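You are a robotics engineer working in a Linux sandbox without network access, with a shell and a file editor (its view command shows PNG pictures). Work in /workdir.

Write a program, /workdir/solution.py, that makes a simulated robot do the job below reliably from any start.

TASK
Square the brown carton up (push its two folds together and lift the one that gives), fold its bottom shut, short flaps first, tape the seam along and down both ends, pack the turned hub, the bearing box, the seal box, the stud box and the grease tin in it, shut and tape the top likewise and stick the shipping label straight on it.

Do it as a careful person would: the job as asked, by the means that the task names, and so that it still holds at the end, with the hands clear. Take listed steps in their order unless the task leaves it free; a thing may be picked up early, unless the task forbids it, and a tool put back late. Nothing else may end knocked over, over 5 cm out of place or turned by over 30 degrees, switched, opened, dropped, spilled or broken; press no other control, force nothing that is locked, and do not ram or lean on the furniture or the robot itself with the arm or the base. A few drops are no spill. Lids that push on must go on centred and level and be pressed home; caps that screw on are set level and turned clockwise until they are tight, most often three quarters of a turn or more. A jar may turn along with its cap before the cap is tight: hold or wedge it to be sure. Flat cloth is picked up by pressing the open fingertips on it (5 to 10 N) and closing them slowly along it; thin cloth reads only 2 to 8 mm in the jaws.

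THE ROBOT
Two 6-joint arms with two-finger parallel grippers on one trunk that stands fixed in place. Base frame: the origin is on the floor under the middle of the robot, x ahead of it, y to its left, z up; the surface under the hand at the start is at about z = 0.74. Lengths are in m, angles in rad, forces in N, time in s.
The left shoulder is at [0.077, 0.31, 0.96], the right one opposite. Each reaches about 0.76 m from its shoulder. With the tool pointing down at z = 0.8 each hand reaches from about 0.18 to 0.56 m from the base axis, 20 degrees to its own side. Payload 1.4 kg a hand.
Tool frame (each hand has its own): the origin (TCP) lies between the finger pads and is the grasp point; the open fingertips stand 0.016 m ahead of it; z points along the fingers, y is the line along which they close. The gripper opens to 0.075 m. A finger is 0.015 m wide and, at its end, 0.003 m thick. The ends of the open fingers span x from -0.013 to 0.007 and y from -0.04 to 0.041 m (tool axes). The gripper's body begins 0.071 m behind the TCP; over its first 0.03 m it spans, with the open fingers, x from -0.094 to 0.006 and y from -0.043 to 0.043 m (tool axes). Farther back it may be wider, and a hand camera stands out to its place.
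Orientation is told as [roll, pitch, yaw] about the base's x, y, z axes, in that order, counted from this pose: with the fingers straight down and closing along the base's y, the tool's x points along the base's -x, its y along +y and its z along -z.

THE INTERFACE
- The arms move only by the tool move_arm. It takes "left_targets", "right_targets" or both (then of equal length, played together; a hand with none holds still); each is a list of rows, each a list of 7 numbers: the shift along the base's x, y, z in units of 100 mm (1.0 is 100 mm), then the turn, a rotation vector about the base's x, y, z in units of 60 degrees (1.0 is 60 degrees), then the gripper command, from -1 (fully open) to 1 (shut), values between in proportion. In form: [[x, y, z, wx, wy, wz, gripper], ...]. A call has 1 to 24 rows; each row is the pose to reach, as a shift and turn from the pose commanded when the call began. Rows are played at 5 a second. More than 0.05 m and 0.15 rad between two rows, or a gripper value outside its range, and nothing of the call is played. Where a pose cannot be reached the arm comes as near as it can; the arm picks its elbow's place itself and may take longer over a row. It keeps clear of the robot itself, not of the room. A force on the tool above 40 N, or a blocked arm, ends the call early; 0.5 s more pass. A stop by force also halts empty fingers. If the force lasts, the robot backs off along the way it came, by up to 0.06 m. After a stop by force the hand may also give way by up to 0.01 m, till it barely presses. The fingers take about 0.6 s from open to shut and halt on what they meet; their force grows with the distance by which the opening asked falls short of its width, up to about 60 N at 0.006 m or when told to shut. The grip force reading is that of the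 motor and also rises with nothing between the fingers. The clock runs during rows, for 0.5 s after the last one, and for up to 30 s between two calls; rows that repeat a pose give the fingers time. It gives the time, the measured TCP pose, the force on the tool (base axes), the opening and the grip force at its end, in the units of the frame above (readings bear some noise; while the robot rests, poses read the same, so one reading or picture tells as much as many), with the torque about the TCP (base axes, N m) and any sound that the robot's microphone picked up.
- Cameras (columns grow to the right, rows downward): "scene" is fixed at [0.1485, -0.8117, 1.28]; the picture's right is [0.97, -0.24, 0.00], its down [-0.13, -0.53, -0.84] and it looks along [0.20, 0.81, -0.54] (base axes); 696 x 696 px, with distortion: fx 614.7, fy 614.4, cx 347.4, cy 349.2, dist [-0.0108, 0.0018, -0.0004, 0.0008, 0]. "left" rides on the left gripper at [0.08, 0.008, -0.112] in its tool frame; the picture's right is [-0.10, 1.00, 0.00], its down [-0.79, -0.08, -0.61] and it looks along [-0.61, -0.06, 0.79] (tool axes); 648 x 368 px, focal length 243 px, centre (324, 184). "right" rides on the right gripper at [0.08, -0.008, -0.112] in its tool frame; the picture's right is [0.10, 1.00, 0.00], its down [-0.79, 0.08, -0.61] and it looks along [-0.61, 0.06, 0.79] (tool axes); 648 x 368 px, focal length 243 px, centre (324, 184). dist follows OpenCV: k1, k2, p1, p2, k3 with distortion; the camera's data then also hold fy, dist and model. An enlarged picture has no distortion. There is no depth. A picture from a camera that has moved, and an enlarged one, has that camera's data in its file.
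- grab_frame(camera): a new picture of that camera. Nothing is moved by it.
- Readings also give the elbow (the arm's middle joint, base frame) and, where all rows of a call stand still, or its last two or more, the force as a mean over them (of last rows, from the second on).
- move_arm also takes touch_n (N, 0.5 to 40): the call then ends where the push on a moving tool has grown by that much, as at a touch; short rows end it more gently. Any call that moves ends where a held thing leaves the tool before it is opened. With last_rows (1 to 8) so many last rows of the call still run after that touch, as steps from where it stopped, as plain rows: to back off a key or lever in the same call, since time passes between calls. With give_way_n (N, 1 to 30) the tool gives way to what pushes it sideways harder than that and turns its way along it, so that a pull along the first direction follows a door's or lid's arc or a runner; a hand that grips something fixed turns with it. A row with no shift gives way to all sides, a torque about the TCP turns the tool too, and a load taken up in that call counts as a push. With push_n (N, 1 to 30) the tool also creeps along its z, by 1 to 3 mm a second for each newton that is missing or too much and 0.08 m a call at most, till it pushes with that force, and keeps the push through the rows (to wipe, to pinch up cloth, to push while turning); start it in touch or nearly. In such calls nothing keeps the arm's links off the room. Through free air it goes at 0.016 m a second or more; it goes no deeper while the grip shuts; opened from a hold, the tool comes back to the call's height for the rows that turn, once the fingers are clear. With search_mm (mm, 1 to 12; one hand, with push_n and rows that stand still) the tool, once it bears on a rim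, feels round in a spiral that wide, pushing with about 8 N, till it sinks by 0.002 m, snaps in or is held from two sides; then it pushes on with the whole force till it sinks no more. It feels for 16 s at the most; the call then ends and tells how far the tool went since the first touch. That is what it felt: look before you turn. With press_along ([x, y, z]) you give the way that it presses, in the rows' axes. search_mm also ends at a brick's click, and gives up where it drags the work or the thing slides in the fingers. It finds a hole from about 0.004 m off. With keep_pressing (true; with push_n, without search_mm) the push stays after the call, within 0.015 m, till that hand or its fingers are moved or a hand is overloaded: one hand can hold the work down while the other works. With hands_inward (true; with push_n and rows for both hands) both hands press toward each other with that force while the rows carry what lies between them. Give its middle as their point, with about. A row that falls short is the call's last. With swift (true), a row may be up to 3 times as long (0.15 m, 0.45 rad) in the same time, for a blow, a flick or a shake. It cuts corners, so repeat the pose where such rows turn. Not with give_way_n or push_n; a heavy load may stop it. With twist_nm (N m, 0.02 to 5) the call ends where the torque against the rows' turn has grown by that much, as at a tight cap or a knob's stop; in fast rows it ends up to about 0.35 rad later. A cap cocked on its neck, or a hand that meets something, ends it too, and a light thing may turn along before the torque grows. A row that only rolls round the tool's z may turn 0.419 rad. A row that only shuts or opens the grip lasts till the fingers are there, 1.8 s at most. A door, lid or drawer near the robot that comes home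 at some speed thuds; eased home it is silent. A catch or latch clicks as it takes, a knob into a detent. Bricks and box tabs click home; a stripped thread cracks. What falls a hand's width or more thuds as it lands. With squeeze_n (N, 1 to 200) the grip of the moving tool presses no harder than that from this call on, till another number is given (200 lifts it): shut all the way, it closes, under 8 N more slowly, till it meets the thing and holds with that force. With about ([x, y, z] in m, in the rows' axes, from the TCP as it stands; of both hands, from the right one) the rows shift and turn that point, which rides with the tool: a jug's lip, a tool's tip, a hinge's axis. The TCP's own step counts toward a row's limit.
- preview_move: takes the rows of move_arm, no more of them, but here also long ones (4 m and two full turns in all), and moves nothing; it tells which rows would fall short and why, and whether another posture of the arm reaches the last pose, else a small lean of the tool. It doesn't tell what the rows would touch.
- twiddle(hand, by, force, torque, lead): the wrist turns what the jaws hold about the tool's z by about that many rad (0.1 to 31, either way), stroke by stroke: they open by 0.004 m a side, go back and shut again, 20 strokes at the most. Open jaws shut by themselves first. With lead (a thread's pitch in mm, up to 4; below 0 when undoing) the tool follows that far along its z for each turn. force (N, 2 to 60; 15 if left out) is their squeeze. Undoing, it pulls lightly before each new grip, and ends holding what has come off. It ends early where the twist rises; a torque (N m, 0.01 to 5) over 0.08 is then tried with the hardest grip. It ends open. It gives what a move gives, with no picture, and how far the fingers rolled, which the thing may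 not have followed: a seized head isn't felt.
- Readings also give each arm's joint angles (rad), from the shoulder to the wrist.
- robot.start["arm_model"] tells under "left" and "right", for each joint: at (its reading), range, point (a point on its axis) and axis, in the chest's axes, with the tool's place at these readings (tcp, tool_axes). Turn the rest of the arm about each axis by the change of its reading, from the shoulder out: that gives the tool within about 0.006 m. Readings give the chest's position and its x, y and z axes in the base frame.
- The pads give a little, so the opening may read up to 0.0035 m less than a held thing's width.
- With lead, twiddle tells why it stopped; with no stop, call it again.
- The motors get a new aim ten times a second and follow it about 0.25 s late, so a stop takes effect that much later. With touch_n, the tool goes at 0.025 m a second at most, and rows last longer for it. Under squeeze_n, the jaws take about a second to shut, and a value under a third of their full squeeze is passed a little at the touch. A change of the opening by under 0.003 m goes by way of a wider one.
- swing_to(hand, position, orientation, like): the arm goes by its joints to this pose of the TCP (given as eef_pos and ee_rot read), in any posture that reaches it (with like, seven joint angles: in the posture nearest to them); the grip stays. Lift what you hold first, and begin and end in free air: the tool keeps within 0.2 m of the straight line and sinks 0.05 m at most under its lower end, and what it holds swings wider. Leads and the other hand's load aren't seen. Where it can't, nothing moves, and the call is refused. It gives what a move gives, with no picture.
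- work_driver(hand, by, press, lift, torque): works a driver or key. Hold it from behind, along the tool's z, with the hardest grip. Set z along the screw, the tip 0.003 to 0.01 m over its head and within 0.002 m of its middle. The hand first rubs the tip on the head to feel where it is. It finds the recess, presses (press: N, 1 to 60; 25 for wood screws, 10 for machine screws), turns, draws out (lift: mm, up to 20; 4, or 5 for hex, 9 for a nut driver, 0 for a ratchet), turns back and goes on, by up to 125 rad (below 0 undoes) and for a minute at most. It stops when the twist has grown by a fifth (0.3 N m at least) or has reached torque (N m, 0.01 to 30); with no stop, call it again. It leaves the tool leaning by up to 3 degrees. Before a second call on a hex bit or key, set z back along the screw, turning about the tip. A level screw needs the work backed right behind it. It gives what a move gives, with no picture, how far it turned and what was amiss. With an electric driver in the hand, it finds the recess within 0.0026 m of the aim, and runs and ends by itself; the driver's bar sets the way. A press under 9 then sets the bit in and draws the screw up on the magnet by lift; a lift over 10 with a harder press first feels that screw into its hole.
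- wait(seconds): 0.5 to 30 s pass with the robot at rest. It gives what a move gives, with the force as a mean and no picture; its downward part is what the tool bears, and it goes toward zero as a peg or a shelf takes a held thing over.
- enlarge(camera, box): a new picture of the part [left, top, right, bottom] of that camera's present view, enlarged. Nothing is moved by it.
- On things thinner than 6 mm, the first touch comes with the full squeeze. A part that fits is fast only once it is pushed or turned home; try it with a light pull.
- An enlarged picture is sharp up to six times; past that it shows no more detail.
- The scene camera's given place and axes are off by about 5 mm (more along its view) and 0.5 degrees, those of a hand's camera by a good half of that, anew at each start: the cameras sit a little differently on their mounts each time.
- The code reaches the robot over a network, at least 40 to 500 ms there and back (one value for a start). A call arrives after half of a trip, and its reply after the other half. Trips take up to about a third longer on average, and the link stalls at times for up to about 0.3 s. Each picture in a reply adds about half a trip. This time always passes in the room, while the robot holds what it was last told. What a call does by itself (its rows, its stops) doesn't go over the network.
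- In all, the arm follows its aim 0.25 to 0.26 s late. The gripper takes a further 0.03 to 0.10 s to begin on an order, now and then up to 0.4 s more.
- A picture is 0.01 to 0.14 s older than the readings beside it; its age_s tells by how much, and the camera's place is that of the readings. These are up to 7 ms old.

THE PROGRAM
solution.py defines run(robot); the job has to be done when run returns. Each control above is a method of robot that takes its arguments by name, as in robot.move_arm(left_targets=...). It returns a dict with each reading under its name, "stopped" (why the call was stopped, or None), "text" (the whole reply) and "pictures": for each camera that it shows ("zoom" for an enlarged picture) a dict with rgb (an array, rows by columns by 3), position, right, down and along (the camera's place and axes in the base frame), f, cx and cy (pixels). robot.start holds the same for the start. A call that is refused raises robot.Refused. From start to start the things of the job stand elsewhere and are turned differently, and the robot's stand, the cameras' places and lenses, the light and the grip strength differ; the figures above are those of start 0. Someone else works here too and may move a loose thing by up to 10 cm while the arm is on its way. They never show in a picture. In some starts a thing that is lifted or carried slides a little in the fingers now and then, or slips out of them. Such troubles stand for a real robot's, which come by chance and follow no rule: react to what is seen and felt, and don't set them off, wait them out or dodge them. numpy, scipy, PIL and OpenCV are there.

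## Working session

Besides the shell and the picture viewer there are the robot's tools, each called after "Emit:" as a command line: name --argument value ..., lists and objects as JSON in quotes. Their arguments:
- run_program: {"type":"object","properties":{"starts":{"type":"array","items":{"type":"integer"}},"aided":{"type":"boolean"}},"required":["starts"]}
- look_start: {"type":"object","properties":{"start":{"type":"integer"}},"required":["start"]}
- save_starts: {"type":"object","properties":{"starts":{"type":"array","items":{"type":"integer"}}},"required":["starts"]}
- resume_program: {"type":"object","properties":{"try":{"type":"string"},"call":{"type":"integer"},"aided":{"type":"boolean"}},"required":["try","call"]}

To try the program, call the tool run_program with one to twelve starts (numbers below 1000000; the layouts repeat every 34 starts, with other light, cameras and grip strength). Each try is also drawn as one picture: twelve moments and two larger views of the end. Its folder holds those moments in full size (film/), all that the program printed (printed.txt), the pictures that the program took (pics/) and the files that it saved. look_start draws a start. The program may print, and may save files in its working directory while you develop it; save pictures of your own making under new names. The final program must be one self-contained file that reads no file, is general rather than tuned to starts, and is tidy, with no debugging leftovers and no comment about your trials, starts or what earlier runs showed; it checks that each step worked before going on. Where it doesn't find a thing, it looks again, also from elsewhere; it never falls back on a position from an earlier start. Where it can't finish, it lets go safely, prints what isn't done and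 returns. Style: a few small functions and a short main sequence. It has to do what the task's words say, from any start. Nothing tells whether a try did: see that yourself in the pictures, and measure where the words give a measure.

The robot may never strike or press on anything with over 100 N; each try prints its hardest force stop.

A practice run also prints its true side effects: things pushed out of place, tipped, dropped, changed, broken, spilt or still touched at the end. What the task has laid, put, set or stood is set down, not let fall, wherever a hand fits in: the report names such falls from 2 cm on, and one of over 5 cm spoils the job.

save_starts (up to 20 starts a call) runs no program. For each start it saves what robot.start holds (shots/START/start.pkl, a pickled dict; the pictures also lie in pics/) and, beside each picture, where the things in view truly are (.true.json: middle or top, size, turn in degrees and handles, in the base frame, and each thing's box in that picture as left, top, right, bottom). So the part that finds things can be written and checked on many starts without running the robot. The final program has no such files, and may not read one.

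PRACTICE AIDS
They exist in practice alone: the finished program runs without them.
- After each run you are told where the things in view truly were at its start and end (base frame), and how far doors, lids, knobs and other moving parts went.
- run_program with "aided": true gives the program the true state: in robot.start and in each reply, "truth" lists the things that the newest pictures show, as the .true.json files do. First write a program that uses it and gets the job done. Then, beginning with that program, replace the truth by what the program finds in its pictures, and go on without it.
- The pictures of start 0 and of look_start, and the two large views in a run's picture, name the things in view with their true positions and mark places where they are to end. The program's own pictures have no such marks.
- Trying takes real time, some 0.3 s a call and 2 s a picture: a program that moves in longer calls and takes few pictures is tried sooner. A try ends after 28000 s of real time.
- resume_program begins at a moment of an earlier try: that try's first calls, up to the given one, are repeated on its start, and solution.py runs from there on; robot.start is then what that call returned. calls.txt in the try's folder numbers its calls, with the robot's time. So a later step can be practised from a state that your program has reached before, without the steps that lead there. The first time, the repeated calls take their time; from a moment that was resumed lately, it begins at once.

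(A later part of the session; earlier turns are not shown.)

```bash
cd /workdir; cat dev/plan.py dev/main.py dev/dev_run.py dev/dbg.py dev/shapes.py
```

```text
SEALED = np.repeat([0.0, 90.0], 4)


def near_spots(x, y, way, ways):
    """Spots round a favoured one, the nearest first."""
    spots = [Spot((x + dx, y + dy), way + by) for dx in np.arange(-0.04, 0.101, 0.02) for dy in np.arange(-0.16, 0.121, 0.02) for by in ways]
    return sorted(spots, key=Spot((x, y), way).off)


def room(rig, carton):
    """How far (dm) a carton stays from the things that remain in their places."""
    return 10 * clearance(carton.boards(), rig.others(('table', 'carton', *GOODS)))


def footing(rig, spot):
    """How far (dm) a standing carton stays from the table's near edge."""
    return 10 * (cuboid(spot.block((LONG, WIDE, HIGH)))[:, 0].min() - rig.low[0])


def both_ends_up(spot):
    return Carton(spot, True, 90, np.zeros(8)), Carton(spot, True, 90, SEALED)


def opening_station(rig):
    def eases(spot):
        yield 10 * (min(spot(0.018, -0.132)[0], spot(0.28, -0.03)[0]) - rig.low[0]) - 0.04
        yield from (room(rig, flat_carton(spot.moved(0, v)).opened(wall)) - 0.05 for wall, v in ((138, 0.02), (90, 0.02), (2, 0)))
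        yield from (opening_hands(rig, spot.moved(0, v), gaping)[2] for gaping, v in ((True, 0.008), (False, 0)))
        yield drag_holds(rig, rig.carton.base, spot)[1]
        tube = flat_carton(spot.moved(0, 0.015)).opened(90)
        yield Carry(rig, tube, tube.rolled(rig.folding)).ease
    return best_of(near_spots(max(rig.low[0] + 0.15, 0.43), -0.17, -90, (0, -10, 10, -20, 20, -30, 30)), eases, 0.07)


def folding_station(rig):
    """Where the short flaps are folded and the goods are packed."""
    def eases(spot):
        upturned, upright = both_ends_up(spot)
        yield footing(rig, spot) - 0.08
        yield room(rig, upright.bent((1, 3), -80)) - 0.1
        yield from (rig.ease(rig.right, berth_aim(upright, name, up, 0), rig.others(['carton', 'table'])) for name in BERTHS for up in (0, 0.09))
        for carton, first in ((upright, -60), (upturned, -25)):
            yield from (ease for _, ease in short_styles(rig, carton, ((first,), (30,), (70,), (140,))).values())
        taped, lying = both_ends_up(rig.taping), upright._replace(standing=False)
        yield from (Carry(rig, *ends).ease for ends in ((taped[0], lying), (lying, upright), (upright, taped[1]), (upturned, taped[0])))
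    return best_of(near_spots(max(rig.low[0] + 0.13, 0.41), -0.17, -85, (0, -10, 10, -20)), eases, 0.06)


def taping_station(rig):
    """Where the long flaps are folded and taped."""
    L, R = rig.arms

    def eases(spot):
        yield np.interp(footing(rig, spot), (-0.35, -0.25, -0.06), (-0.1, 0.03, 0.06))
        yield room(rig, both_ends_up(spot)[1]) - 0.1
        for carton in both_ends_up(spot)[::-1]:
            near = rig.others(['carton', 'roll', 'handle'])
            yield from (rig.ease(L, aim, near) for aim in (steadying_aim(carton, 0, 15, 3), astride_aim(carton, 0, 0.03, 16)))
            hold_gun(rig, REVERSED)
            rolling = [roller_aim(rig, carton, *pose) for pose in ROLLER_WAY]
            rolling = [rig.ease(R, aim, near) for aim in rolling] + [rig.apart(steadying_aim(carton), aim) - 0.42 for aim in rolling[-3:-1]]
            R.work_with(FINGERTIP)
            rig.grasp = None
            yield from rolling
            yield from (ease for _, ease in long_styles(rig, carton).values())
        yield from (Carry(rig, carton, carton).ease for carton in both_ends_up(spot))
    return best_of(near_spots(max(rig.low[0] + 0.12, 0.4), -0.2, -50, (0, 8, 15, -8)), eases, 0.06)


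def labelling_station(rig):
    def eases(spot):
        carton = rig.carton._replace(spot=spot)
        yield footing(rig, spot) + 0.12
        yield room(rig, carton) - 0.1
        yield label_style(rig, carton)[1]
        yield Carry(rig, rig.carton, carton).ease
    return best_of(near_spots(*rig.carton.spot.at[:2], rig.carton.spot.heading, (0, -10, 10)), eases, 0.06)


def plan_stations(rig):
    """Choose where to work on the carton; gives the zones that have to be free of goods."""
    things = rig.blocks
    rig.blocks = {name: block for name, block in things.items() if name not in GOODS}
    rig.taping, c = taping_station(rig)
    rig.folding, b = folding_station(rig)
    rig.opening, a = opening_station(rig)
    log('plan', *('%.2f,%.2f,%.0f e%.2f |' % (*s.at[:2], s.heading, e) for s, e in ((rig.opening, a), (rig.folding, b), (rig.taping, c))))  # DEV
    rig.blocks = things
    dragged = [rig.carton.base.toward(rig.opening, share).block((0.39, 0.27, 0.1), 0.075) for share in (0.3, 0.6, 1)]
    return dragged + [rig.opening.block((0.38, 0.32, 0.1), 0, -0.01), rig.folding.block((0.4, 0.24, 0.1)), rig.taping.block((0.36, 0.22, 0.1))]


def make_room(rig):
    """Put the tape gun and the goods out of the way of the work."""
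    rig.gun_rest = gun_rest(rig)
    move_gun(rig, rig.gun_rest)
    stow(rig, plan_stations(rig))


def turn_upright(rig):
    for _ in range(2):
        roll_over(rig, rig.folding)


def put_gun_back(rig):
    park(rig, rig.left)
    move_gun(rig, rig.gun_home or rig.gun)


def let_go(rig):
    """Set down what the hands hold and take them away from the work."""
    with suppress(Stuck, rig.robot.Refused):
        withdraw(rig)
        if rig.grasp:
            lay_gun(rig, rig.gun_rest)
        for arm in rig.arms:
            if len(arm.held):
                set_down(rig, arm)
    with suppress(Stuck, rig.robot.Refused):
        park(rig, *rig.arms)


STEPS = (('find the things', survey),
         ('make room', make_room),
         ('square the carton up', square),
         ('stand it bottom up', lambda rig: roll_over(rig, rig.folding)),
         ('fold the short bottom flaps', fold_shorts),
         ('fold the long bottom flaps', fold_longs),
         ('tape the bottom', tape),
         ('turn the carton upright', turn_upright),
         ('pack the goods', pack),
         ('fold the short top flaps', fold_shorts),
         ('fold the long top flaps', fold_longs),
         ('tape the top', tape),
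         ('stick the label on', stick_label),
         ('put the tape gun back', put_gun_back))


NAMES = 'survey room square stand short long tape flip pack short2 long2 tape2 label home park'.split()
def run(robot):
    run_steps(robot, list(zip(NAMES, [step for _, step in STEPS] + [let_go])))


# ---- development only ----
import os, time, json, pickle, glob
np.set_printoptions(precision=3, suppress=True, linewidth=200)
_log = open('trace.txt', 'a')
TRUTH, SEEN = {}, []
def log(*a):
    print(*a, file=_log, flush=True)
def _trace(self, arm, reply):
    extra = [k + ':' + str(reply[k])[:80] for k in reply if not k.startswith(('left_', 'right_', 'chest')) and k not in ('truth', 'pictures', 'text', 'time', 'stopped') and 'joints allow' not in k and 'stop' not in k]
    f = lambda v, k=1: ','.join('%d' % round(x * k) for x in v)
    log(arm.name[0].upper(), 't%.0f' % reply['time'], 'at', f(arm.at, 1000), 'e', f(arm.at - arm.aim.at, 1000),
        'd', f(np.degrees(rotvec(arm.R @ arm.aim.R.T))), 'F', f(arm.force), 'w%.1f' % (1000 * arm.width), 'c%d/%d' % (1000 * np.linalg.norm(arm.sent[0] - arm.p), np.degrees(np.linalg.norm(rotvec(arm.sent[1] @ arm.R.T)))), reply['stopped'] or '', *extra)
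Rig.trace = _trace
def last_pic():
    return os.path.basename(max(glob.glob('pics/*.png') or ['p/0_-'], key=lambda f: (int(f.split('/')[1].split('_')[0]), f)))[:-4]
def start_no():
    return int(os.getcwd().rsplit('start', 1)[1].split('_')[0])
def wrap(d, p): return (d + p / 2) % p - p / 2
class Spy:
    def __init__(self, robot): self.r, self.start, self.Refused, self.t = robot, robot.start, robot.Refused, robot.start['time']
    def __getattr__(self, name):
        def call(**k):
            r = getattr(self.r, name)(**k); self.t = r.get('time', self.t)
            if name in ('move_arm',): TRUTH.clear()
            for t in r.get('truth') or []: TRUTH[t['name'].replace('brown carton ', '')] = t
            return r
        return call
_view = Eyes.view
def _view2(self, picture, holder=None):
    with open('views.pkl', 'ab') as f:
        pickle.dump((last_pic(), {k: v for k, v in picture.items() if k != 'rgb'}, holder and holder.name, {k: v for k, v in RIG.reply.items() if k.startswith(('left_', 'right_', 'time'))}, self.errors, [a.held for a in self.arms], getattr(RIG, 'carton', None) and (RIG.carton.spot.at, RIG.carton.spot.heading, *RIG.carton[1:]), dict(TRUTH)), f)
    return _view(self, picture, holder)
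Eyes.view = _view2
def nows():
    return ' '.join('%s=%d' % (''.join(w[0] for w in k.split()), round(v['now'])) for k, v in sorted(TRUTH.items()) if 'now' in v and abs(v['now']) > 2 and k not in ('back wall', 'right wall'))
def check_carton(rig):
    c, t = rig.carton, TRUTH.get('brown carton'); e = ''
    if t:
        sn, co = sincos(c.wall)
        front = c.base(0, 0) if not c.standing else c.spot(-.075 * co, -.0735 * sn) if c.flaps[4] < 45 else c.spot(0, .0735)
        e = 'err %d,%d,%.0f' % (*((front - t['centre']) @ c.spot.R * 1000)[:2].round(), wrap(c.spot.heading - t['yaw'], 180)) + (' tilt %s' % t.get('tilt') if abs(wrap(t.get('tilt', 0), 90)) > 2 else '')
    log('##', last_pic()[:3], '%.3f,%.3f,%.0f w%.0f' % (*c.spot.at[:2], c.spot.heading, c.wall), c.flaps[:4].round().astype(int), e, nows())
def check_spot(rig, name, s):
    t = TRUTH.get(name)
    log('#', name[:8], '%.3f,%.3f,%.0f' % (*s.at[:2], s.heading), 'err %d,%d,%.0f' % (*((s.at - t['centre']) * 1000)[:2].round(), wrap(s.heading - t['yaw'], 1 if name in ROUND else 90)) if t else '')
def shot(rig, tag, p, size=.45):
    rig.eyes.close_up(p, size); log('shot', last_pic()[:3], tag, nows())
def freeze(v):
    return ('Spot', v.at, v.heading) if isinstance(v, Spot) else (type(v).__name__, *map(freeze, v)) if isinstance(v, tuple) and hasattr(v, '_fields') else {k: freeze(x) for k, x in v.items()} if isinstance(v, dict) else ('T', *map(freeze, v)) if isinstance(v, tuple) else ('v', v)
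def thaw(v):
    return {k: thaw(x) for k, x in v.items()} if isinstance(v, dict) else v[1] if v[0] == 'v' else Spot(*v[1:]) if v[0] == 'Spot' else tuple(map(thaw, v[1:])) if v[0] == 'T' else globals()[v[0]](*map(thaw, v[1:]))
def checkpoint(rig, k, name):
    rig.note(rig.robot.wait(seconds=0.5))
    state = {n: freeze(v) for n, v in vars(rig).items() if n not in ('robot', 'left', 'right', 'arms', 'reply', 'eyes')}
    pickle.dump((name, state, rig.eyes.errors, [{n: freeze(v) for n, v in vars(a).items()} for a in rig.arms], rig.start0), open('/workdir/ckpt/%d_%.2f.pkl' % (start_no(), rig.robot.t), 'wb'))
    log('=====', name, 't=%.2f' % rig.robot.t, 'cpu %.0f' % time.process_time(), time.strftime('%T'))
def resumed(robot):
    global RIG
    s = robot.start
    if s['time'] < 1:
        RIG = Rig(Spy(robot)); RIG.start0 = {k: v for k, v in s.items() if k != 'truth'}
        pickle.dump(RIG.start0, open('start.pkl', 'wb'))
        return RIG, None
    f = min(glob.glob('/workdir/ckpt/%d_*.pkl' % start_no()), key=lambda f: abs(float(f.split('_')[-1][:-4]) - s['time']))
    name, state, errors, arms, start0 = pickle.load(open(f, 'rb')); log('resume', f, name, s['time'])
    spy = Spy(robot); spy.start = start0; pickle.dump(start0, open('start.pkl', 'wb'))
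    RIG = rig = Rig(spy); rig.eyes.learn(errors, [])
    for n, v in state.items(): setattr(rig, n, thaw(v))
    for a, d in zip(rig.arms, arms): vars(a).update({n: thaw(v) for n, v in d.items()})
    rig.note(s)
    return rig, name
def run_steps(robot, steps):
    rig, name = resumed(robot)
    names = [n for n, _ in steps]
    for k, (n, step) in list(enumerate(steps))[names.index(name) if name else 0:]:
        if k and n != name: checkpoint(rig, k, n)
        try: step(rig)
        except Exception as e:
            import traceback; log('note FAIL', n, repr(e), [(f.name, f.lineno) for f in traceback.extract_tb(e.__traceback__)][2:]); print('FAIL', n, repr(e)[:100]); return
    checkpoint(rig, 99, 'end')
GOODS = {'turned hub': (0.052, 0.052, 0.03), 'bearing box': (0.052, 0.052, 0.02), 'seal box': (0.052, 0.052, 0.022),
         'stud box': (0.07, 0.042, 0.028), 'grease tin': (0.05, 0.05, 0.026)}
PAINT = {'stud box': 'yellow', 'seal box': 'green', 'bearing box': 'blue', 'grease tin': 'red', 'turned hub': 'grey'}
ROUND = ('turned hub', 'grease tin')
LONG, WIDE, HIGH, FLAP, BOARD = 0.21, 0.15, 0.092, 0.0755, 0.003
GUN_HEIGHT, LABEL_HEIGHT, LABEL_BERTH = 0.028, 0.075, 0.039
ORIGIN = Spot((0, 0), 0)


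class Carton(namedtuple('Carton', 'spot standing wall flaps')):
    """Where the carton's middle is, whether it stands on an end, and the angles of its walls and flaps.

    The flaps go near, right, far, left: first those on top, or toward the robot while it lies, then the others."""

    def boards(self):
        sine, cosine = sincos(self.wall)
        long, short = LONG * X, WIDE * (cosine * X + sine * Z)
        corners = (0 * X, long, long + short, short) + 0.004 * max(cosine, 0) ** 2 * np.outer((0, 0, 1, 1), Z)
        boards = []
        for k, side in enumerate((long, short, -long, -short)):
            along, length, half = unit(side), np.linalg.norm(side), HIGH / 2 - 0.003 * (k % 2)
            inward = np.cross(along, Y)
            middle = corners[k] + (side - long - short) / 2
            boards.append(Block(middle, np.c_[along, Y, inward], vec(length / 2 + BOARD / 2, half, BOARD / 2)))
            for end, angle in ((-Y, self.flaps[k]), (Y, self.flaps[k + 4])):
                out = sincos(angle)[1] * end + sincos(angle)[0] * inward
                boards.append(Block(middle + half * end + out * FLAP / 2, np.c_[along, out, np.cross(along, out)],
                                    vec(length / 2 - 0.002, FLAP / 2, BOARD / 2)))
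        R, at = self.spot.R @ turn(X, -90 * self.standing), self.spot(0, 0, self.middle)
        return [Block(at + R @ board.at, R @ board.R, board.half) for board in boards]

    def solids(self):
        return [(cuboid(board), 'brown') for board in self.boards()]

    @property
    def middle(self):
        if not self.standing:
            return (WIDE * sincos(self.wall)[0] + BOARD) / 2
        return HIGH / 2 + (BOARD / 2 if self.flaps[4] > 45 else FLAP)

    @property
    def rim(self):
        return self.middle + HIGH / 2

    @property
    def base(self):
        """The spot of the wall on which it lies."""
        return self.spot.moved(-WIDE / 2 * sincos(self.wall)[1])

    def opened(self, wall):
        return self._replace(spot=self.base.moved(WIDE / 2 * sincos(wall)[1]), wall=wall)

    def rolled(self, spot):
        return Carton(spot, not self.standing, 90, np.roll(self.flaps, 4 * self.standing))

    def hull(self):
        corners = (np.vstack([cuboid(board) for board in self.boards()]) - self.spot.at) @ self.spot.R
        low, high = corners.min(axis=0), corners.max(axis=0)
        return Block(self.spot(*(low + high) / 2), self.spot.R, (high - low) / 2)

    def variants(self):
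        """The shapes that it may have taken."""
        if not self.standing:
            return [self.opened(wall) for wall in (2, 15, 45, 75, 110)]
        return [self.bent((1, 3), short).bent((0, 2), long)
                for short, long in ((-35, 0), (0, 0), (50, 0), (88, 0), (90, (0, 50)), (90, 50), (90, 90))]

    def bent(self, which, angle):
        flaps = self.flaps.copy()
        flaps[list(which)] = angle
        return self._replace(flaps=flaps)


def flat_carton(base):
    return Carton(base, False, 90, np.zeros(8)).opened(2.0)


def good_solids(name, spot):
    if name == 'grease tin':
        return [(drum(spot, 0.025, 0.016, 0.026), 'red')]
    if name == 'turned hub':
        return [(drum(spot, 0.0265, 0.005, 0.009), 'thing'), (drum(spot, 0.0185, 0.009, 0.03), 'thing')]
    return [(cuboid(spot.block(GOODS[name])), 'thing')]


def gun_solids(at, R):
    """The tape gun with its middle at a point, its length along R's x and its roll's axis along R's z."""
    parts = [(drum(ORIGIN, 0.054, -0.022, 0.026, 0.037, 0.0085), 'brown'),
             (drum(ORIGIN, 0.036, 0.0262, 0.027, 0.037, 0.0085), 'red'),
             (drum(ORIGIN, 0.012, -0.023, 0.025, 0.1415, -0.0505), 'thing'),
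             (cuboid(Block(ORIGIN(-0.09, -0.017, 0.001), ORIGIN.R, vec(0.063, 0.0095, 0.015))), 'red')]
    return [(at + (points - ORIGIN.at) @ R.T, colour) for points, colour in parts]


def lying_gun(spot):
    return gun_solids(spot(0, 0, GUN_HEIGHT), spot.R)


def label_solids(spot):
    """The label, and the feeder that it juts out of."""
    return [(cuboid(Block(spot(0, 0, LABEL_HEIGHT), spot.R, vec(0.05, 0.032, 0.0003))), 'white'),
            (cuboid(spot.block((0.108, 0.11, 0.073), 0.035)), 'thing')]
```

```bash
cd /workdir; cat dev/goods.py dev/see.py
```

```text
Berth = namedtuple('Berth', 'u v z way lean tilt')
BERTHS = {'turned hub': Berth(0, -0.025, 0.003, 180, 0, 0), 'bearing box': Berth(0.07, 0.006, 0.006, 0, 30, 7),
          'seal box': Berth(-0.068, 0.006, 0.006, 180, 30, 7), 'stud box': Berth(0, 0.037, 0.005, 180, 0, 16),
          'grease tin': Berth(0.002, 0.027, 0.034, 180, 0, 7)}
WEIGHTS = {'turned hub': 1.8, 'bearing box': 1.2, 'seal box': 0.7, 'stud box': 1.2, 'grease tin': 0.7}
LEANS, SKEWS = (0, 20, 35, 46, 52), (0, 15, -15, 30, -30)


def girth(name):
    return 0.037 if name == 'turned hub' else GOODS[name][1]


def grip_aim(name, spot, lean, up=0.0, slack=0.03):
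    """The aim for a hand round a good; the jaws close across the spot's heading."""
    faced = facing(spot.heading, lean)
    return Aim(spot(0, 0, up + (0.032 if name == 'turned hub' else 0.024)) + faced @ FINGERTIP, faced, jaws(girth(name) + slack))


def holds(name, spot, skews=(0,)):
    """The spot with all headings at which a hand can close on the good."""
    ways = range(0, 360, 20 if name in ROUND else 180 if name == 'stud box' else 90)
    return [spot.moved(degrees=way + skew) for skew in (skews[:1] if name in ROUND else skews) for way in ways]


def handy(rig, arm, name, spots, lean):
    """Of these spots, the first at which an arm can easily hold a good; and that ease."""
    near, loose = rig.others([name]), rig.others([name, 'table'])

    def eases(spot):
        low = grip_aim(name, spot, lean)
        yield from (rig.ease(arm, aim, near) for aim in (low, grip_aim(name, spot, lean, 0.07)))
        yield 10 * gap(arm.balls(arm.solve(*arm.tool(low))[0], low.grip)[-2:], loose)
    return best_of(spots, eases, 0.1)


def taking(rig, arm, name, leans, place=None, skews=SKEWS):
    """The easiest hold and lean with which an arm can take a good where it stands, or at a place; and that ease."""
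    def eases(way):
        yield min(handy(rig, arm, name, [way[0]], way[1])[1], 0.1) - 0.0015 * way[2]
    skews = skews[:1 if name in ROUND else 5 if name == 'stud box' else 3]
    ways = [(spot, lean, abs(skew)) for skew in skews for lean in leans for spot in holds(name, place or rig.goods[name], (skew,))]
    (spot, lean, _), ease = best_of(ways, eases, 0.1)
    return spot, lean, ease


def free_spots(rig, name, favoured, taboo=()):
    """Places for a good, well apart from all else, the nearest to a favoured one first."""
    places = within(table_places(0.025), rig.low + 0.045, rig.high - (0.045, 0.07))
    blocks = rig.others((name, 'table', 'leaflet')) + list(taboo)
    places = [at for at in places if gap(np.r_[at, 0.06][None], blocks) > 0]
    return [Spot(at, 0) for at in sorted(places, key=lambda at: np.linalg.norm(at[:2] - favoured))]


def approach_good(rig, arm, name, aim):
    """Bring a hand over a good and make sure that it still stands where it stood."""
    before = rig.goods[name]
    park(rig, rig.arms[arm is rig.left])
    rig.travel({arm: aim})
    if np.linalg.norm(see_good(rig, name, before, arm).at - before.at) > 0.02:
        raise Upset(f'the {name} has been moved')
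    return rig.goods[name]


def take_good(rig, arm, name, spot, lean):
    now = approach_good(rig, arm, name, grip_aim(name, spot, lean, 0.07))
    spot = min(holds(name, now if name not in ROUND else Spot(now.at, spot.heading), SKEWS), key=spot.off)
    for up in (0.03, 0.0):
        rig.follow({arm: [grip_aim(name, spot, lean, up)]}, speed=0.1)
        rig.settle(arm, within=0.002)
    rig.go(arm, grip=SHUT, hold=3)
    log('grip', name, arm.width)  # DEV
    if not -0.008 < arm.width - girth(name) < (0.016 if name == 'stud box' else 0.006):
        raise Upset(f'the {name} is not in the hand')
    arm.work_with(FINGERTIP, (WEIGHTS[name], np.zeros(3)), (0, 0, 0.005, 0.035))
    rig.carried = name, spot, lean
    del rig.blocks[name]
    rig.shift(arm, 0.07 * Z, speed=0.12)
    log('grip sag', (arm.at - arm.aim.at) * 1000)  # DEV


def put_good(rig, arm, aim, over):
    """Lower the held good by aims that are given for a height and a slack of the jaws, and let it go."""
    shut = lambda up: aim(up, 0)._replace(grip=SHUT)
    for up in (over, 0.012):
        rig.follow({arm: [shut(up)]}, speed=0.1)
        rig.settle(arm, within=0.002)
    rig.follow({arm: [shut(-0.003)]}, speed=0.04, hold=1)
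    log('down', (arm.at - shut(0).at) * 1000)  # DEV
    arm.work_with(FINGERTIP)
    rig.follow({arm: [aim(0, 0)._replace(grip=SHUT)]})
    rig.follow({arm: [aim(0, 0.013)]}, hold=2)
    rig.follow({arm: [aim(0.035, 0.013), aim(over + 0.03, 0.013)]}, speed=0.1)


def set_down(rig, arm, place=None):
    """Set the held good down on a place, or else where it was taken."""
    name, taken, lean = rig.carried
    place = place or taken
    rig.travel({arm: grip_aim(name, place, lean, 0.07)._replace(grip=SHUT)})
    put_good(rig, arm, lambda up, slack: grip_aim(name, place, lean, up, slack), 0.04)
    see_good(rig, name, place, arm)


def slide_way(rig, name):
    """With which arm, held how, and to where a good can best be slid; and how easy that is."""
    spot, top, near = rig.goods[name], GOODS[name][2] * Z, rig.others([name])

    def eases(way):
        arm, faced, goal = way
        yield 10 * min(*(goal.at[:2] - rig.low), *(rig.high - goal.at[:2])) - 0.3
        yield 10 * clearance([spot.toward(goal, share).block(GOODS[name]) for share in (0.5, 1)], rig.others((name, 'table'))) - 0.02
        yield from (rig.ease(arm, Aim(at + top, faced, SHUT), near) for at in (spot.at, spot.at + 0.04 * Z, goal.at))
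        if goal not in taken:
            taken[goal] = max(taking(rig, taker, name, LEANS, goal)[2] for taker in rig.arms)
        yield taken[goal]
    goals, taken = [Spot(spot.at + far * turn(Z, way) @ X, spot.heading) for far in (0.05, 0.08, 0.11) for way in range(90, 271, 30)], {}
    return best_of([(arm, facing(heading(spot.at - arm.shoulder) + off, *style), goal) for goal in goals for arm in rig.arms for off in (0, -25, 25)
                    for style in ((25, 0), (40, 0), (50, 0), (50, -90), (50, 90), (65, -90), (65, 90))], eases, 0.07)


def slide_good(rig, name):
    """Slide a good that no hand can close on to a better place, under a fingertip."""
    (arm, faced, goal), ease = slide_way(rig, name)
    log('move slide', arm.name, name, goal.at, np.degrees(np.arccos(-faced[2, 2])).round(), round(ease, 2))  # DEV
    if ease < 0:
        raise Stuck(f'the {name} is out of reach')
    on = lambda spot, up, push=np.zeros(3): Aim(spot(0, 0, GOODS[name][2] + up), faced, SHUT, push)
    spot = approach_good(rig, arm, name, on(rig.goods[name], 0.04))
    rig.follow({arm: [on(spot, 0.012)]}, speed=0.1)
    rig.settle(arm)
    pull = 2 * unit(goal.at - spot.at) - 5 * Z
    rig.follow({arm: [on(spot, 0, -5 * Z), on(spot, 0, pull), on(goal, 0, pull), on(goal, 0, -5 * Z), on(goal, 0.003), on(goal, 0.06)]}, speed=0.05)
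    see_good(rig, name, goal, arm)


def move_good(rig, arm, name, targets):
    """Have an arm take a good to the first of some spots that it reaches well; tells whether it could."""
    def eases(lean):
        yield taking(rig, arm, name, [lean])[2]
        yield handy(rig, arm, name, places, lean)[1]
    places = [spot for target in targets for spot in holds(name, target)]
    lean, ease = best_of(LEANS, eases, 0.1)
    log('move', arm.name, name, lean, round(ease, 2))  # DEV
    if ease > 0.02:
        place = handy(rig, arm, name, places, lean)[0]
        take_good(rig, arm, name, *taking(rig, arm, name, [lean])[:2])
        set_down(rig, arm, place)
    return ease > 0.02


def relay_spots(rig, arm, name, leans):
    """A few spots at which an arm could take a good with ease."""
    spots = []
    for free in free_spots(rig, name, (rig.low[0] + 0.08, 0.02)):
        way, far = heading(free.at - arm.shoulder), np.linalg.norm((free.at - arm.shoulder)[:2])
        found = [handy(rig, arm, name, [free.moved(degrees=way + by) for by in (0, 30, -30, 60, -60, 90, -90)], lean)
                 for lean in leans if far < 0.48 + 0.0033 * lean]
        spots += [spot for spot, ease in found if ease > 0.07][:1]
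        if len(spots) > 7:
            break
    return spots


def hand_over(rig, arm, name, leans):
    """Tells whether an arm can take a good with one of these leans; if not, the good is moved to or toward where it can."""
    if taking(rig, arm, name, leans, None, SKEWS if len(leans) > 1 else SKEWS[:3])[2] > 0.04:
        return True
    other = rig.arms[arm is rig.left]
    if not any(taking(rig, mover, name, LEANS)[2] > 0.02 and move_good(rig, mover, name, relay_spots(rig, arm, name, wanted))
               for mover, wanted in ((other, leans), (arm, leans), (other, LEANS[:4]))):
        slide_good(rig, name)
    return False


def berth_aim(carton, name, up, slack):
    u, v, z, way, lean, tilt = BERTHS[name]
    spot, tilted = carton.spot.moved(u, v, way), turn(carton.spot.a, tilt)
    aim = grip_aim(name, spot, lean, 0, slack)
    rise = z + up + abs(sincos(tilt)[0]) * GOODS[name][1] / 2
    return Aim(spot(0, 0, rise) + tilted @ (aim.at - spot.at), tilted @ aim.R, aim.grip)


def pack_good(rig, name):
    R, lean = rig.right, BERTHS[name].lean
    if not len(R.held):
        if len(rig.left.held):
            set_down(rig, rig.left)
        until(rig, 'spread the short flaps', lambda: max(rig.carton.flaps[[1, 3]]) < -22, lambda: spread_short(rig), 3)
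        bring(rig, rig.folding)
        if not hand_over(rig, R, name, [lean]):
            return
        take_good(rig, R, name, *taking(rig, R, name, [lean], None, SKEWS[:3])[:2])
    rig.travel({R: berth_aim(rig.carton, name, 0.19 - BERTHS[name].z, 0)._replace(grip=SHUT)})
    carton = see_carton(rig)
    put_good(rig, R, lambda up, slack: berth_aim(carton, name, up, slack), 0.15 - BERTHS[name].z)
    del rig.goods[name]
    rig.eyes.hand(R); log('shot', last_pic(), TRUTH.get(name) and (((TRUTH[name]['centre'] - carton.spot.at) @ carton.spot.R * 1000).round(), TRUTH[name].get('tilt')))  # DEV


def pack(rig):
    for name in BERTHS:
        until(rig, f'pack the {name}', lambda: name not in rig.goods, lambda: pack_good(rig, name), 8)


def stow(rig, zones):
    """Put the goods out of the zones in which the carton is to be worked, and within reach of the left hand."""
    L = rig.left

    def step(name):
        for arm in rig.arms:
            if len(arm.held):
                set_down(rig, arm)
        if hand_over(rig, L, name, LEANS) and not move_good(rig, L, name, free_spots(rig, name, (0.36, 0.2), zones)[:25]):
            slide_good(rig, name)

    def clear(name):
        return name in rig.blocks and clearance([rig.blocks[name]], zones) > 0.002 and np.linalg.norm((rig.goods[name].at - L.shoulder)[:2]) < 0.665

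    for name in sorted(GOODS, key=lambda name: rig.goods[name].at[0]):
        until(rig, f'move the {name} aside', lambda: clear(name), lambda: step(name), 6)


LOOKOUTS = (((0.30, 0.22, 0.99, -5, 0, 0), (0.28, -0.52, 0.98, -15, 0, 0)),
            ((0.42, 0.16, 0.95, -65, 15, 0), (0.38, -0.42, 0.95, 60, 15, 0)),
            ((0.33, 0.02, 0.95, -35, 15, 35), (0.32, -0.30, 0.93, 0, 25, -30)),
            ((0.30, 0.30, 1.00, 0, 10, 0), (0.32, -0.06, 0.97, 25, 5, -10)),
            ((0.38, 0.20, 1.00, -15, 30, 0), (0.36, -0.49, 1.00, -32, 30, 0)))


def look_round(rig, up=0.0):
    """Views of the whole table from several sides; a hand that holds something stays where it is."""
    views = []
    for poses in LOOKOUTS:
        free = {arm: Aim(vec(*pose[:3]) + up * Z, facing(*pose[3:]), OPEN) for arm, pose in zip(rig.arms, poses) if not len(arm.held)}
        rig.travel(free)
        views += [rig.eyes.hand(arm) for arm in free]
    return views + [rig.eyes.fixed()]


def seek(rig, what, finder, at, arms):
    """What a finder makes of the views from here, or else of views from all round."""
    for up in (None, 0.06, 0.1):
        views = look_round(rig, up) if up else [rig.eyes.close_up(at)] + [rig.eyes.hand(arm) for arm in arms]
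        if what != 'carton':
            if up:
                note_carton(rig, find_carton(views, [rig.carton], False) or rig.carton)
            for view in views:
                view.hide(cuboid(rig.blocks['carton']))
        found = finder(views)
        if found is not None:
            return found
    raise Stuck(f'the {what} is not to be seen')


def note_carton(rig, carton):
    rig.carton, rig.blocks['carton'] = carton, carton.hull()
    check_carton(rig)  # DEV
    return carton


def see_carton(rig, *guesses):
    guesses = guesses or (rig.carton,)
    middle, loose = guesses[0].spot(0, 0, guesses[0].middle), np.any([guess.flaps[:4] != rig.carton.flaps[:4] for guess in guesses], axis=0)
    return note_carton(rig, seek(rig, 'carton', lambda views: find_carton(views, guesses, loose), middle, rig.arms))


def note_gun(rig, gun):
    rig.gun = gun
    rig.blocks.update(roll=gun.block((0.17, 0.125, 0.06), 0.068), handle=gun.block((0.14, 0.024, 0.046), -0.085, -0.017))
    check_spot(rig, 'red tape gun', gun)  # DEV
    return gun


def see_gun(rig, guess):
    def finder(views):
        views[1].doubt[2] = 0.009
        return find_gun(views, around(guess, 0.13, 0.015), guess.heading + np.arange(-45, 46, 15))
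    return note_gun(rig, seek(rig, 'tape gun', finder, guess.at, [rig.right]))


def note_label(rig, label):
    rig.label = label
    rig.blocks.update(feeder=label.block((0.115, 0.118, 0.076), 0.036), label=Block(label(-0.035, 0, 0.073), label.R, vec(0.017, 0.033, 0.006)))
    check_spot(rig, 'shipping label', label.moved(degrees=-90))  # DEV
    return label


def see_label(rig, guess):
    finder = lambda views: find_label(views, around(guess, 0.12, 0.012), guess.heading + np.arange(-30, 31, 15))
    return note_label(rig, seek(rig, 'label', finder, guess.at, [rig.left]))


def label_views(rig, at):
    held, rig.left.held = rig.left.held, rig.left.held[:0]
    views = [rig.eyes.close_up(at, 0.3), rig.eyes.hand(rig.right)]
    rig.left.held = held
    return views


def see_held_label(rig, guess, z):
    """Where the label hangs over the table, as the left hand holds its near end at a height."""
    label, quality = fit_label(label_views(rig, guess(0, 0, z)), guess, z, 26, 8)
    log('note held label q%.2f' % quality, ((label.at - guess.at) @ guess.R * 1000).round(), round(label.heading - guess.heading, 1)); check_spot(rig, 'shipping label', label.moved(degrees=-90))  # DEV
    if quality < 0.25:
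        rig.left.work_with(FINGERTIP)
        raise Upset('the label is not in the hand')
    return label


def see_laid_label(rig):
    guess, z = see_carton(rig).spot.moved(0, LABEL_BERTH), rig.carton.rim + 0.002
    label, quality = fit_label(label_views(rig, guess(0, 0, z)), guess, z, 0, 1)
    log('note laid label q%.2f' % quality, ((label.at - guess.at) @ guess.R * 1000).round(), round(label.heading - guess.heading, 1), TRUTH.get('shipping label'), TRUTH.get('brown carton', {}).get('yaw'))  # DEV
    if quality < 0.3:
        raise Stuck('the label is not to be seen on the carton')
    return label


def note_good(rig, name, spot):
    rig.goods[name], rig.blocks[name] = spot, spot.block(GOODS[name])
    check_spot(rig, name, spot)  # DEV
    return spot


def open_places(rig, places, but=()):
    """Those of the places that lie on the free table and on no known thing."""
    return clear_of(within(places, rig.low + 0.015, rig.high - (0.045, 0.015)), rig.others(('table', 'label', *but)))


def see_good(rig, name, guess, arm):
    def finder(views):
        places = around(guess, 0.13, 0.008) if len(views) < 4 else table_places(0.012)
        return find_good(views, name, open_places(rig, places, [name]))
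    return note_good(rig, name, seek(rig, name, finder, guess.at, [arm]))


def take_stock(rig, views):
    """Set the cameras and arms right by the flat carton's outline and find all things; tells whether all were found."""
    carton, found = find_flat(views)
    log('flat q %.2f' % found.quality)  # DEV
    if found.quality < 0.55:
        return False
    views = rig.eyes.learn(found.errors, views)
    rig.note(rig.reply)
    for arm in rig.arms:
        arm.reset(OPEN)
    gun = find_gun(views, table_places(0.02), range(-180, 180, 15))
    label = find_label(views, table_places(0.015), range(-45, 46, 15))
    if gun is None or label is None:
        return False
    note_carton(rig, carton), note_gun(rig, gun), note_label(rig, label)
    rig.low, rig.high = free_table(views, carton.spot, [carton.hull(), label.block((0.15, 0.12, 0.07), 0.02)])
    rig.blocks['table'] = Block(vec(rig.low[0] + 0.4, 0, TABLE - 0.1), np.eye(3), vec(0.4, 1, 0.1))
    rig.blocks['leaflet'] = Block(vec(rig.high[0] + 0.145, 0, TABLE + 0.1), turn(Y, 20), vec(0.1, 1, 0.18))
    log('table', rig.low, rig.high)  # DEV
    for name in PAINT:
        spot = find_good(views, name, open_places(rig, table_places(0.012), [name]))
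        if spot is None:
            return False
        note_good(rig, name, spot)
    return True


def survey(rig):
    first = [rig.eyes.view(rig.robot.start['pictures'][name], arm) for name, arm in (('scene', None), ('left', rig.left), ('right', rig.right))]
    if not (take_stock(rig, first + look_round(rig)) or any(take_stock(rig, look_round(rig, up)) for up in (0.0, 0.04))):
        raise Stuck('not all things of the job are to be seen')
```

```bash
cd /workdir; cat dev/tape.py dev/label.py
```

```text
GUN_BALLS = np.array([(0.037 + 0.03 * c, 0.0085 + 0.03 * s, 0, 0.03) for s, c in map(sincos, range(0, 360, 45))]
                     + [(0.1415, -0.0505, z, 0.014) for z in (-0.014, 0.014)] + [(0.115, -0.025, 0, 0.027)]
                     + [(u, -0.017, 0, 0.018) for u in (-0.138, -0.11, -0.08, -0.05)])
ROLLER, GUN_MASS = vec(0.1415, -0.0505, 0), vec(0.03, 0, 0)
Grasp = namedtuple('Grasp', 'at R')
REVERSED = Grasp(vec(-0.057, -0.017, 0), facing(0, 15, 180))
TOWING = [Grasp(vec(u, -0.017, 0), turn(X, -tilt) @ facing(0, lean))
          for u, lean, tilt in ((-0.07, 30, 0), (-0.09, 35, 0), (-0.11, 40, 0), (-0.12, 44, 8), (-0.12, 44, 16), (-0.12, 44, 24))]
ROLLER_WAY = ((0.165, -0.055, 90), (0.1, 0.016, 90), (0, 0.012, 85), (-0.075, 0.012, 40), (-0.13, 0.012, 25), (-0.12, -0.036, 25), (-0.175, -0.02, 70))


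def grasp_aim(gun, grasp, up=0.0):
    return Aim(gun(*grasp.at[:2], GUN_HEIGHT + up), gun.R @ grasp.R, OPEN)


def hold_gun(rig, grasp):
    """From now on the right arm's aims place the roller."""
    rig.grasp, local = grasp, lambda p: (p - grasp.at) @ grasp.R
    rig.right.work_with(local(ROLLER), (4.2, local(GUN_MASS)), np.c_[local(GUN_BALLS[:, :3]), GUN_BALLS[:, 3]])


def see_grasp(rig):
    """Measure how the gun sits in the hand."""
    R = rig.right
    axes = R.R @ rig.grasp.R.T
    pose = lambda x: (R.p + axes @ (x[:3] - Rot.from_rotvec(x[3:]).apply(rig.grasp.at)), axes @ Rot.from_rotvec(x[3:]).as_matrix())
    R.held = R.held[:0]
    views = [rig.eyes.close_up(pose(np.zeros(6))[0], 0.4)] + [rig.eyes.hand(arm) for arm in rig.arms]
    found = fit(views, lambda x: gun_solids(*pose(x)), np.zeros(6), vec(0.01, 0.005, 0.01, 0.04, 0.12, 0.04), (24, 16, 10, 6, 4, 3))
    at, axes = pose(found.numbers * (found.quality > 0.3))
    log('gun in hand q%.2f' % found.quality, found.numbers[:3] * 1000, np.degrees(found.numbers[3:]), 'err', TRUTH.get('red tape gun') and ((at - TRUTH['red tape gun']['centre']) * 1000).round())  # DEV
    hold_gun(rig, Grasp((R.p - at) @ axes, axes.T @ R.R))


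def grip_gun(rig, grasp):
    """Close the right hand on the lying gun's handle."""
    R = rig.right
    R.work_with(np.zeros(3))
    before = rig.gun
    rig.travel({R: grasp_aim(before, grasp, 0.08)})
    if see_gun(rig, before).off(before) > 0.025:
        raise Upset('the tape gun has been moved')
    rig.gun_home = rig.gun_home or rig.gun
    for up in (0.03, 0.0):
        rig.follow({R: [grasp_aim(rig.gun, grasp, up)]}, speed=0.1)
        rig.settle(R, within=0.002)
    rig.go(R, grip=SHUT, hold=3)
    if not 0.012 < R.width < 0.03:
        raise Upset('the tape gun is not in the hand')


def release_gun(rig, spot):
    R = rig.right
    rig.go(R, grip=OPEN, hold=2)
    rig.shift(R, 0.08 * Z)
    R.work_with(FINGERTIP)
    see_gun(rig, spot)


def take_gun(rig):
    grip_gun(rig, REVERSED)
    hold_gun(rig, REVERSED)
    rig.blocks = {name: block for name, block in rig.blocks.items() if name not in ('roll', 'handle')}
    rig.shift(rig.right, 0.07 * Z, speed=0.1)
    see_grasp(rig)


def lay_gun(rig, spot):
    """Set the gun down flat and let go."""
    R = rig.right
    lying = lambda up: Aim(spot(*ROLLER[:2], GUN_HEIGHT + up), spot.R @ rig.grasp.R)
    rig.travel({R: lying(0.07)})
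    see_grasp(rig)
    rig.follow({R: [lying(0.015)]}, speed=0.1)
    rig.settle(R)
    rig.follow({R: [lying(0.0)]}, speed=0.05)
    R.work_with(np.zeros(3))
    rig.grasp = None
    rig.go(R, speed=0.05, spin=0.2)
    release_gun(rig, spot)


def tow_gun(rig, goal):
    """Slide the lying gun along the table by its handle."""
    R = rig.right
    R.work_with(np.zeros(3))
    aims = lambda grasp: [grasp_aim(spot, grasp, up) for spot in (rig.gun, goal) for up in (0, 0.08)]
    grasp, ease = rig.easiest(R, TOWING, aims, rig.others(('roll', 'handle')), 0.1)
    log('gun tow', grasp.at[0], ease)  # DEV
    grip_gun(rig, grasp)
    rig.follow({R: [grasp_aim(rig.gun.toward(goal, share), grasp)._replace(grip=SHUT) for share in (0.5, 1)]}, speed=0.08, spin=0.3)
    rig.steer(R, X, Y)
    rig.go(R, hold=1)
    release_gun(rig, goal)


def gun_rest(rig):
    """A place far to the right where the gun can be taken both ways."""
    R, near = rig.right, rig.others(('table', 'carton', 'roll', 'handle'))

    def eases(spot):
        yield 10 * (spot(-0.1)[0] - rig.low[0]) + 0.1
        yield 10 * gap(np.c_[spot(0, 0, GUN_HEIGHT) + GUN_BALLS[:, :3] @ spot.R.T, GUN_BALLS[:, 3]], near + [rig.carton.hull()])
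        yield from (rig.ease(R, grasp_aim(spot, grasp, up), near) for grasp in (REVERSED, TOWING[0]) for up in (0, 0.08))
    R.work_with(np.zeros(3))
    rests = [Spot((x, y), way) for y in np.arange(-0.72, -0.5, 0.02) for way in range(20, 80, 10) for x in rig.low[0] + vec(0.1, 0.07, 0.13)]
    rest, ease = best_of(rests, eases, 0.12)
    log('gun rest', rest.at, rest.heading, ease)  # DEV
    R.work_with(FINGERTIP)
    return rest


def move_gun(rig, spot):
    until(rig, 'move the tape gun', lambda: not rig.grasp and rig.gun.off(spot) < 0.025, lambda: (lay_gun if rig.grasp else tow_gun)(rig, spot))


def roller_aim(rig, carton, u, z, dip, push=np.zeros(3)):
    """The aim for the roller at u along the seam and z over the top, the gun's head dipped by so many degrees."""
    return Aim(carton.spot(u, 0, carton.rim + 0.002 + z), carton.spot.R @ turn(Y, dip) @ turn(X, 90) @ rig.grasp.R, SHUT, push)


def astride_aim(carton, up, width, press=0.0, back=0.0):
    """The aim for the left hand with a finger on each long flap."""
    return Aim(carton.spot(-0.075 - back, 0, carton.rim + 0.002 + up), facing(carton.spot.heading, 40), jaws(width), -press * Z)


def steadying_aim(carton, up=0.0, press=0.0, against=0.0):
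    """The aim for the left hand on the far long flap, out of the gun's way."""
    return Aim(carton.spot(-0.035, 0.018, carton.rim + 0.002 + up), facing(carton.spot.heading - 60, 60, 45), SHUT, -press * Z - against * carton.spot.a)


def is_shut(carton):
    return min(carton.flaps[[0, 2]]) > 66


def hold_flaps(rig):
    """Press both long flaps flat with the left hand, while the gun waits at the right end."""
    L, R = rig.arms
    carton = arrive(rig, {L: astride_aim(rig.carton, 0.085, 0.075), R: roller_aim(rig, rig.carton, LONG / 2 + 0.06, -0.035, 90)})
    rig.settle(L)
    for step in (((0.045, 0.075), (0.03, 0.075, 5), (0.022, 0.066, 9)), ((0.012, 0.052, 13),), ((0.002, 0.03, 16),) * 2):
        rig.follow({L: [astride_aim(carton, *pose) for pose in step]}, speed=0.06)
    if not is_shut(see_carton(rig, carton.bent((0, 2), 89), carton.bent((0, 2), 55))) or L.at[2] > L.aim.at[2] + 0.009:
        raise Upset('the long flaps do not go down')


def run_tape(rig):
    """Run the roller up one end, along the seam and down the other end, and cut the tape there."""
    L, R = rig.arms
    carton, box, end = rig.carton, rig.carton.spot, (LONG + BOARD) / 2 + 0.012
    a, height = box.a, carton.rim + 0.002

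    def roll(poses, push, *free):
        for pose in poses:
            rig.follow({R: [roller_aim(rig, carton, *pose, push)]}, speed=0.05, spin=0.4)
            rig.steer(R, box.n, *free)
            log('gun', ((R.at - box(0, 0, height)) @ box.R * 1000).round(), (R.force @ box.R).round(), rig.reply.get('heard', ''))  # DEV

    rig.follow({R: [roller_aim(rig, carton, end + 0.018, -0.055, 90)]}, speed=0.06)
    see_grasp(rig)
    rig.follow({R: [roller_aim(rig, carton, end + 0.01, -0.055, 90)]}, speed=0.06)
    rig.settle(R, within=0.003)
    roll([(end, z, 90) for z in (-0.055, -0.035, -0.012)], -6 * a, Z)
    roll([(end, 0.004, 90), (end - 0.012, 0.016, 90)], -1.5 * a)
    rig.follow({L: [astride_aim(carton, 0.002, 0.03, 13)]})
    roll([(end - 0.02, 0.012, 90)], -4 * Z, a)
    roll([(u, 0.012, 85) for u in (0.08, 0.055, 0.03, 0.0)], -8 * Z, a)
    shot(rig, 'half', box(0, 0, height), .35)  # DEV
    rig.follow({L: [astride_aim(carton, 0.005, 0.03), astride_aim(carton, 0.035, 0.03, 0, 0.01), Aim(box(-0.1, 0.09, height + 0.05), steadying_aim(carton).R),
                    Aim(box(-0.03, 0.12, height + 0.05), grip=SHUT)]}, speed=0.12)
    roll([(-0.025, 0.012, 70), (-0.05, 0.012, 55), (-0.075, 0.012, 40)], -8 * Z, a)
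    roll([(-0.09, 0.012, 32), (-0.1, 0.012, 32)], -8 * Z, a)
    roll([(-0.1, 0.014, 28), (-end - 0.01, 0.012, 25)], 0 * a, a, Z)
    rig.follow({L: [steadying_aim(carton, 0.025)]}, speed=0.12)
    rig.settle(L, within=0.003)
    rig.follow({L: [steadying_aim(carton, 0, 15)]}, speed=0.05)
    shot(rig, 'steady', box(0, 0, height), .35)  # DEV
    roll([(-end - 0.01, -0.004, 25), (-end - 0.006, -0.014, 25)], 0 * a, a, Z)
    roll([(-end, -0.014, 25)], 3 * a, Z)
    rig.follow({L: [steadying_aim(carton, 0, 15, 3)]}, speed=0.05)
    roll([(-end, z, 25) for z in (-0.016, -0.028, -0.038)] + [(-end, -0.048, 33)], 7 * a, Z)
    shot(rig, 'finish', box(-end, 0, height), .25)  # DEV
    roll([(-end, -0.056, 48), (-end - 0.004, -0.056, 58)], 4 * a, Z)
    rig.follow({L: [steadying_aim(carton, 0, 15)], R: [roller_aim(rig, carton, -end - 0.01, -0.056, 62)]}, speed=0.05)
    roll([(-end - 0.03, -0.05, 65), (-end - 0.06, -0.02, 70), (-end - 0.06, 0.04, 70)], 0 * a)
    rig.follow({L: [steadying_aim(carton, 0.004), steadying_aim(carton, 0.05)]}, speed=0.1)
    see_carton(rig, carton.bent((0, 2), 90), carton.bent((0, 2), 50))


def is_taped(rig):
    """Whether the long flaps stay down and the tape is seen along the seam and down both ends."""
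    (L, R), box, top = rig.arms, rig.carton.spot, rig.carton.rim + 0.002
    if rig.grasp or not is_shut(rig.carton):
        return False
    rig.travel({L: Aim(box(-0.15, 0.07, top + 0.09), facing(box.heading - 20, 30), SHUT),
                R: Aim(box(0.17, -0.065, top + 0.11), facing(box.heading + 115, 20), SHUT)})
    box = see_carton(rig).spot
    views = [rig.eyes.close_up(box(0, 0, top), 0.35), rig.eyes.hand(L), rig.eyes.hand(R)]
    log('shot', last_pic())  # DEV
    stretches = [([box(u, 0, top) for u in np.linspace(-0.09, 0.09, 10)], Z)]
    stretches += [([box(end * (LONG + BOARD) / 2, 0, top - z) for z in (0.016, 0.026, 0.036)], end * box.a) for end in (1, -1)]
    return min([taped_share(views, np.array(points), normal, box.n) for points, normal in stretches]) > 0.85


def tape(rig):
    def step():
        park(rig, rig.left)
        move_gun(rig, rig.gun_rest)
        fold_longs(rig)
        bring(rig, rig.taping)
        park(rig, rig.left)
        take_gun(rig)
        hold_flaps(rig)
        run_tape(rig)
        park(rig, rig.left)
        move_gun(rig, rig.gun_rest)
    until(rig, 'tape the seam', lambda: is_taped(rig), step, 4)


def pinch_aim(label, z, style, back=0.0, width=0.0):
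    """The aim for jaws over and under the label's near end."""
    faced = facing(label.heading + style[0], *style[1:])
    return Aim(label(-0.035, 0, z) - back * unit(faced[:, 2] * (1, 1, 0)), faced, jaws(width))


def label_style(rig, carton):
    """How the left hand can both take the label and lay it on the carton, and how easy that is."""
    L, berth = rig.left, carton.spot.moved(0, LABEL_BERTH)
    near, shut = rig.others(('label', 'feeder', 'carton')), carton.bent(range(4), 90).hull()

    def eases(style):
        yield from (rig.ease(L, pinch_aim(rig.label, LABEL_HEIGHT + up, style, back, 0.03), near + [shut]) for up, back in ((0, 0), (0, 0.035), (0.07, 0.03)))
        yield from (rig.ease(L, pinch_aim(berth, carton.rim + 0.006, style, back), near) for back in (0, 0.04))
    return best_of([(off, lean, roll) for off in (0, -15, 15, -30) for lean in (75, 68, 82) for roll in (-90, 90)], eases, 0.1)


def take_label(rig):
    """Pinch the end that juts out and peel the label off its feeder."""
    L, before = rig.left, rig.label
    park(rig, rig.right)
    rig.travel({L: Aim(before(-0.06, 0, 0.17), facing(heading(before.at - L.shoulder), 35), OPEN)})
    label = see_label(rig, before)
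    rig.pinch, ease = label_style(rig, rig.carton)
    log('note pinch', rig.pinch, ease)  # DEV
    aim = lambda up, *how: pinch_aim(label, LABEL_HEIGHT + up, rig.pinch, *how)
    rig.travel({L: aim(0.015, 0.035, 0.03)})
    for back in (0.028, 0):
        rig.follow({L: [aim(0, back, 0.03)]}, speed=0.05)
        rig.settle(L)
    rig.go(L, grip=SHUT, hold=3)
    L.work_with(FINGERTIP, NO_LOAD, [(0, 0, z, 0.035) for z in (0.04, 0.08)])
    rig.follow({L: [aim(0.07, 0.035)]}, speed=0.04)


def lay_label(rig):
    """Lay the label on the far long flap, pin it with the right hand and draw the left one out from under it."""
    L, R = rig.arms
    aim = lambda up, *how: pinch_aim(berth, top + up, rig.pinch, *how)
    top, berth = rig.carton.rim + 0.003, rig.carton.spot.moved(0, LABEL_BERTH)
    watch = Aim(berth(0.07, 0, top + 0.11), facing(berth.heading + 150, 15), SHUT)
    goal = berth = arrive(rig, {L: aim(0.07), R: watch}).spot.moved(0, LABEL_BERTH)
    rig.follow({L: [aim(0.052)]}, speed=0.1)
    rig.settle(L)
    seen = see_held_label(rig, berth, top + 0.052)
    berth = Spot(goal.at - (seen(-0.035) - berth(-0.035)), 2 * goal.heading - seen.heading)
    for up in (0.045, 0.025, 0.012, 0.004):
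        rig.follow({L: [aim(up)]}, speed=0.04)
        rig.settle(L, within=0.002, tries=1)
    rig.follow({R: [Aim(goal(0.025, 0, top + 0.02))]}, speed=0.1)
    rig.settle(R, within=0.002)
    rig.follow({R: [Aim(goal(0.025, 0, top), push=-7 * Z)]}, speed=0.04, hold=2)
    L.work_with(FINGERTIP)
    rig.follow({L: [aim(0.007, 0, 0.008)]}, hold=2)
    rig.follow({L: [aim(0.007, 0.045, 0.008)]}, speed=0.03)
    rig.follow({L: [aim(0.06, 0.07, 0.008)], R: [Aim(goal(0.025, 0, top + 0.02))]}, speed=0.1)
    park(rig, L)


def inspect_label(rig):
    way = heading(rig.carton.spot.at - rig.right.shoulder)
    rig.travel({rig.right: Aim(Spot(rig.carton.spot(0, LABEL_BERTH), way)(-0.04, 0, rig.carton.rim + 0.11), facing(way, 12), SHUT)})
    return see_laid_label(rig)


def smooth_label(rig, label):
    """Stroke the label down from its middle to both ends, along its middle and along its edges."""
    R = rig.right
    faced = facing(heading(label.at - R.shoulder), 25)
    for v in (0, -0.021, 0.021):
        for way in (-1, 1):
            aim = lambda u, up, press=0: Aim(label(u * way, v, rig.carton.rim + 0.003 + up), faced, SHUT, -press * Z)
            rig.follow({R: [aim(0, 0.015)]}, speed=0.1)
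            rig.settle(R, within=0.003)
            rig.follow({R: [aim(0, 0, 8), aim(0.02, 0, 8), aim(0.05, 0, 8), aim(0.05, 0.015)]}, speed=0.04)


def stick_label(rig):
    def step():
        if not len(rig.left.held):
            bring(rig, station)
            take_label(rig)
        lay_label(rig)
        rig.stuck_on = True
    rig.stuck_on, station = False, labelling_station(rig)[0]
    until(rig, 'lay the label on the carton', lambda: rig.stuck_on, step, 4)
    smooth_label(rig, inspect_label(rig))
    askew = inspect_label(rig).heading - rig.carton.spot.heading
    if abs(askew) > 8:
        raise Stuck(f'the label is {abs(askew):.0f} degrees askew')
```

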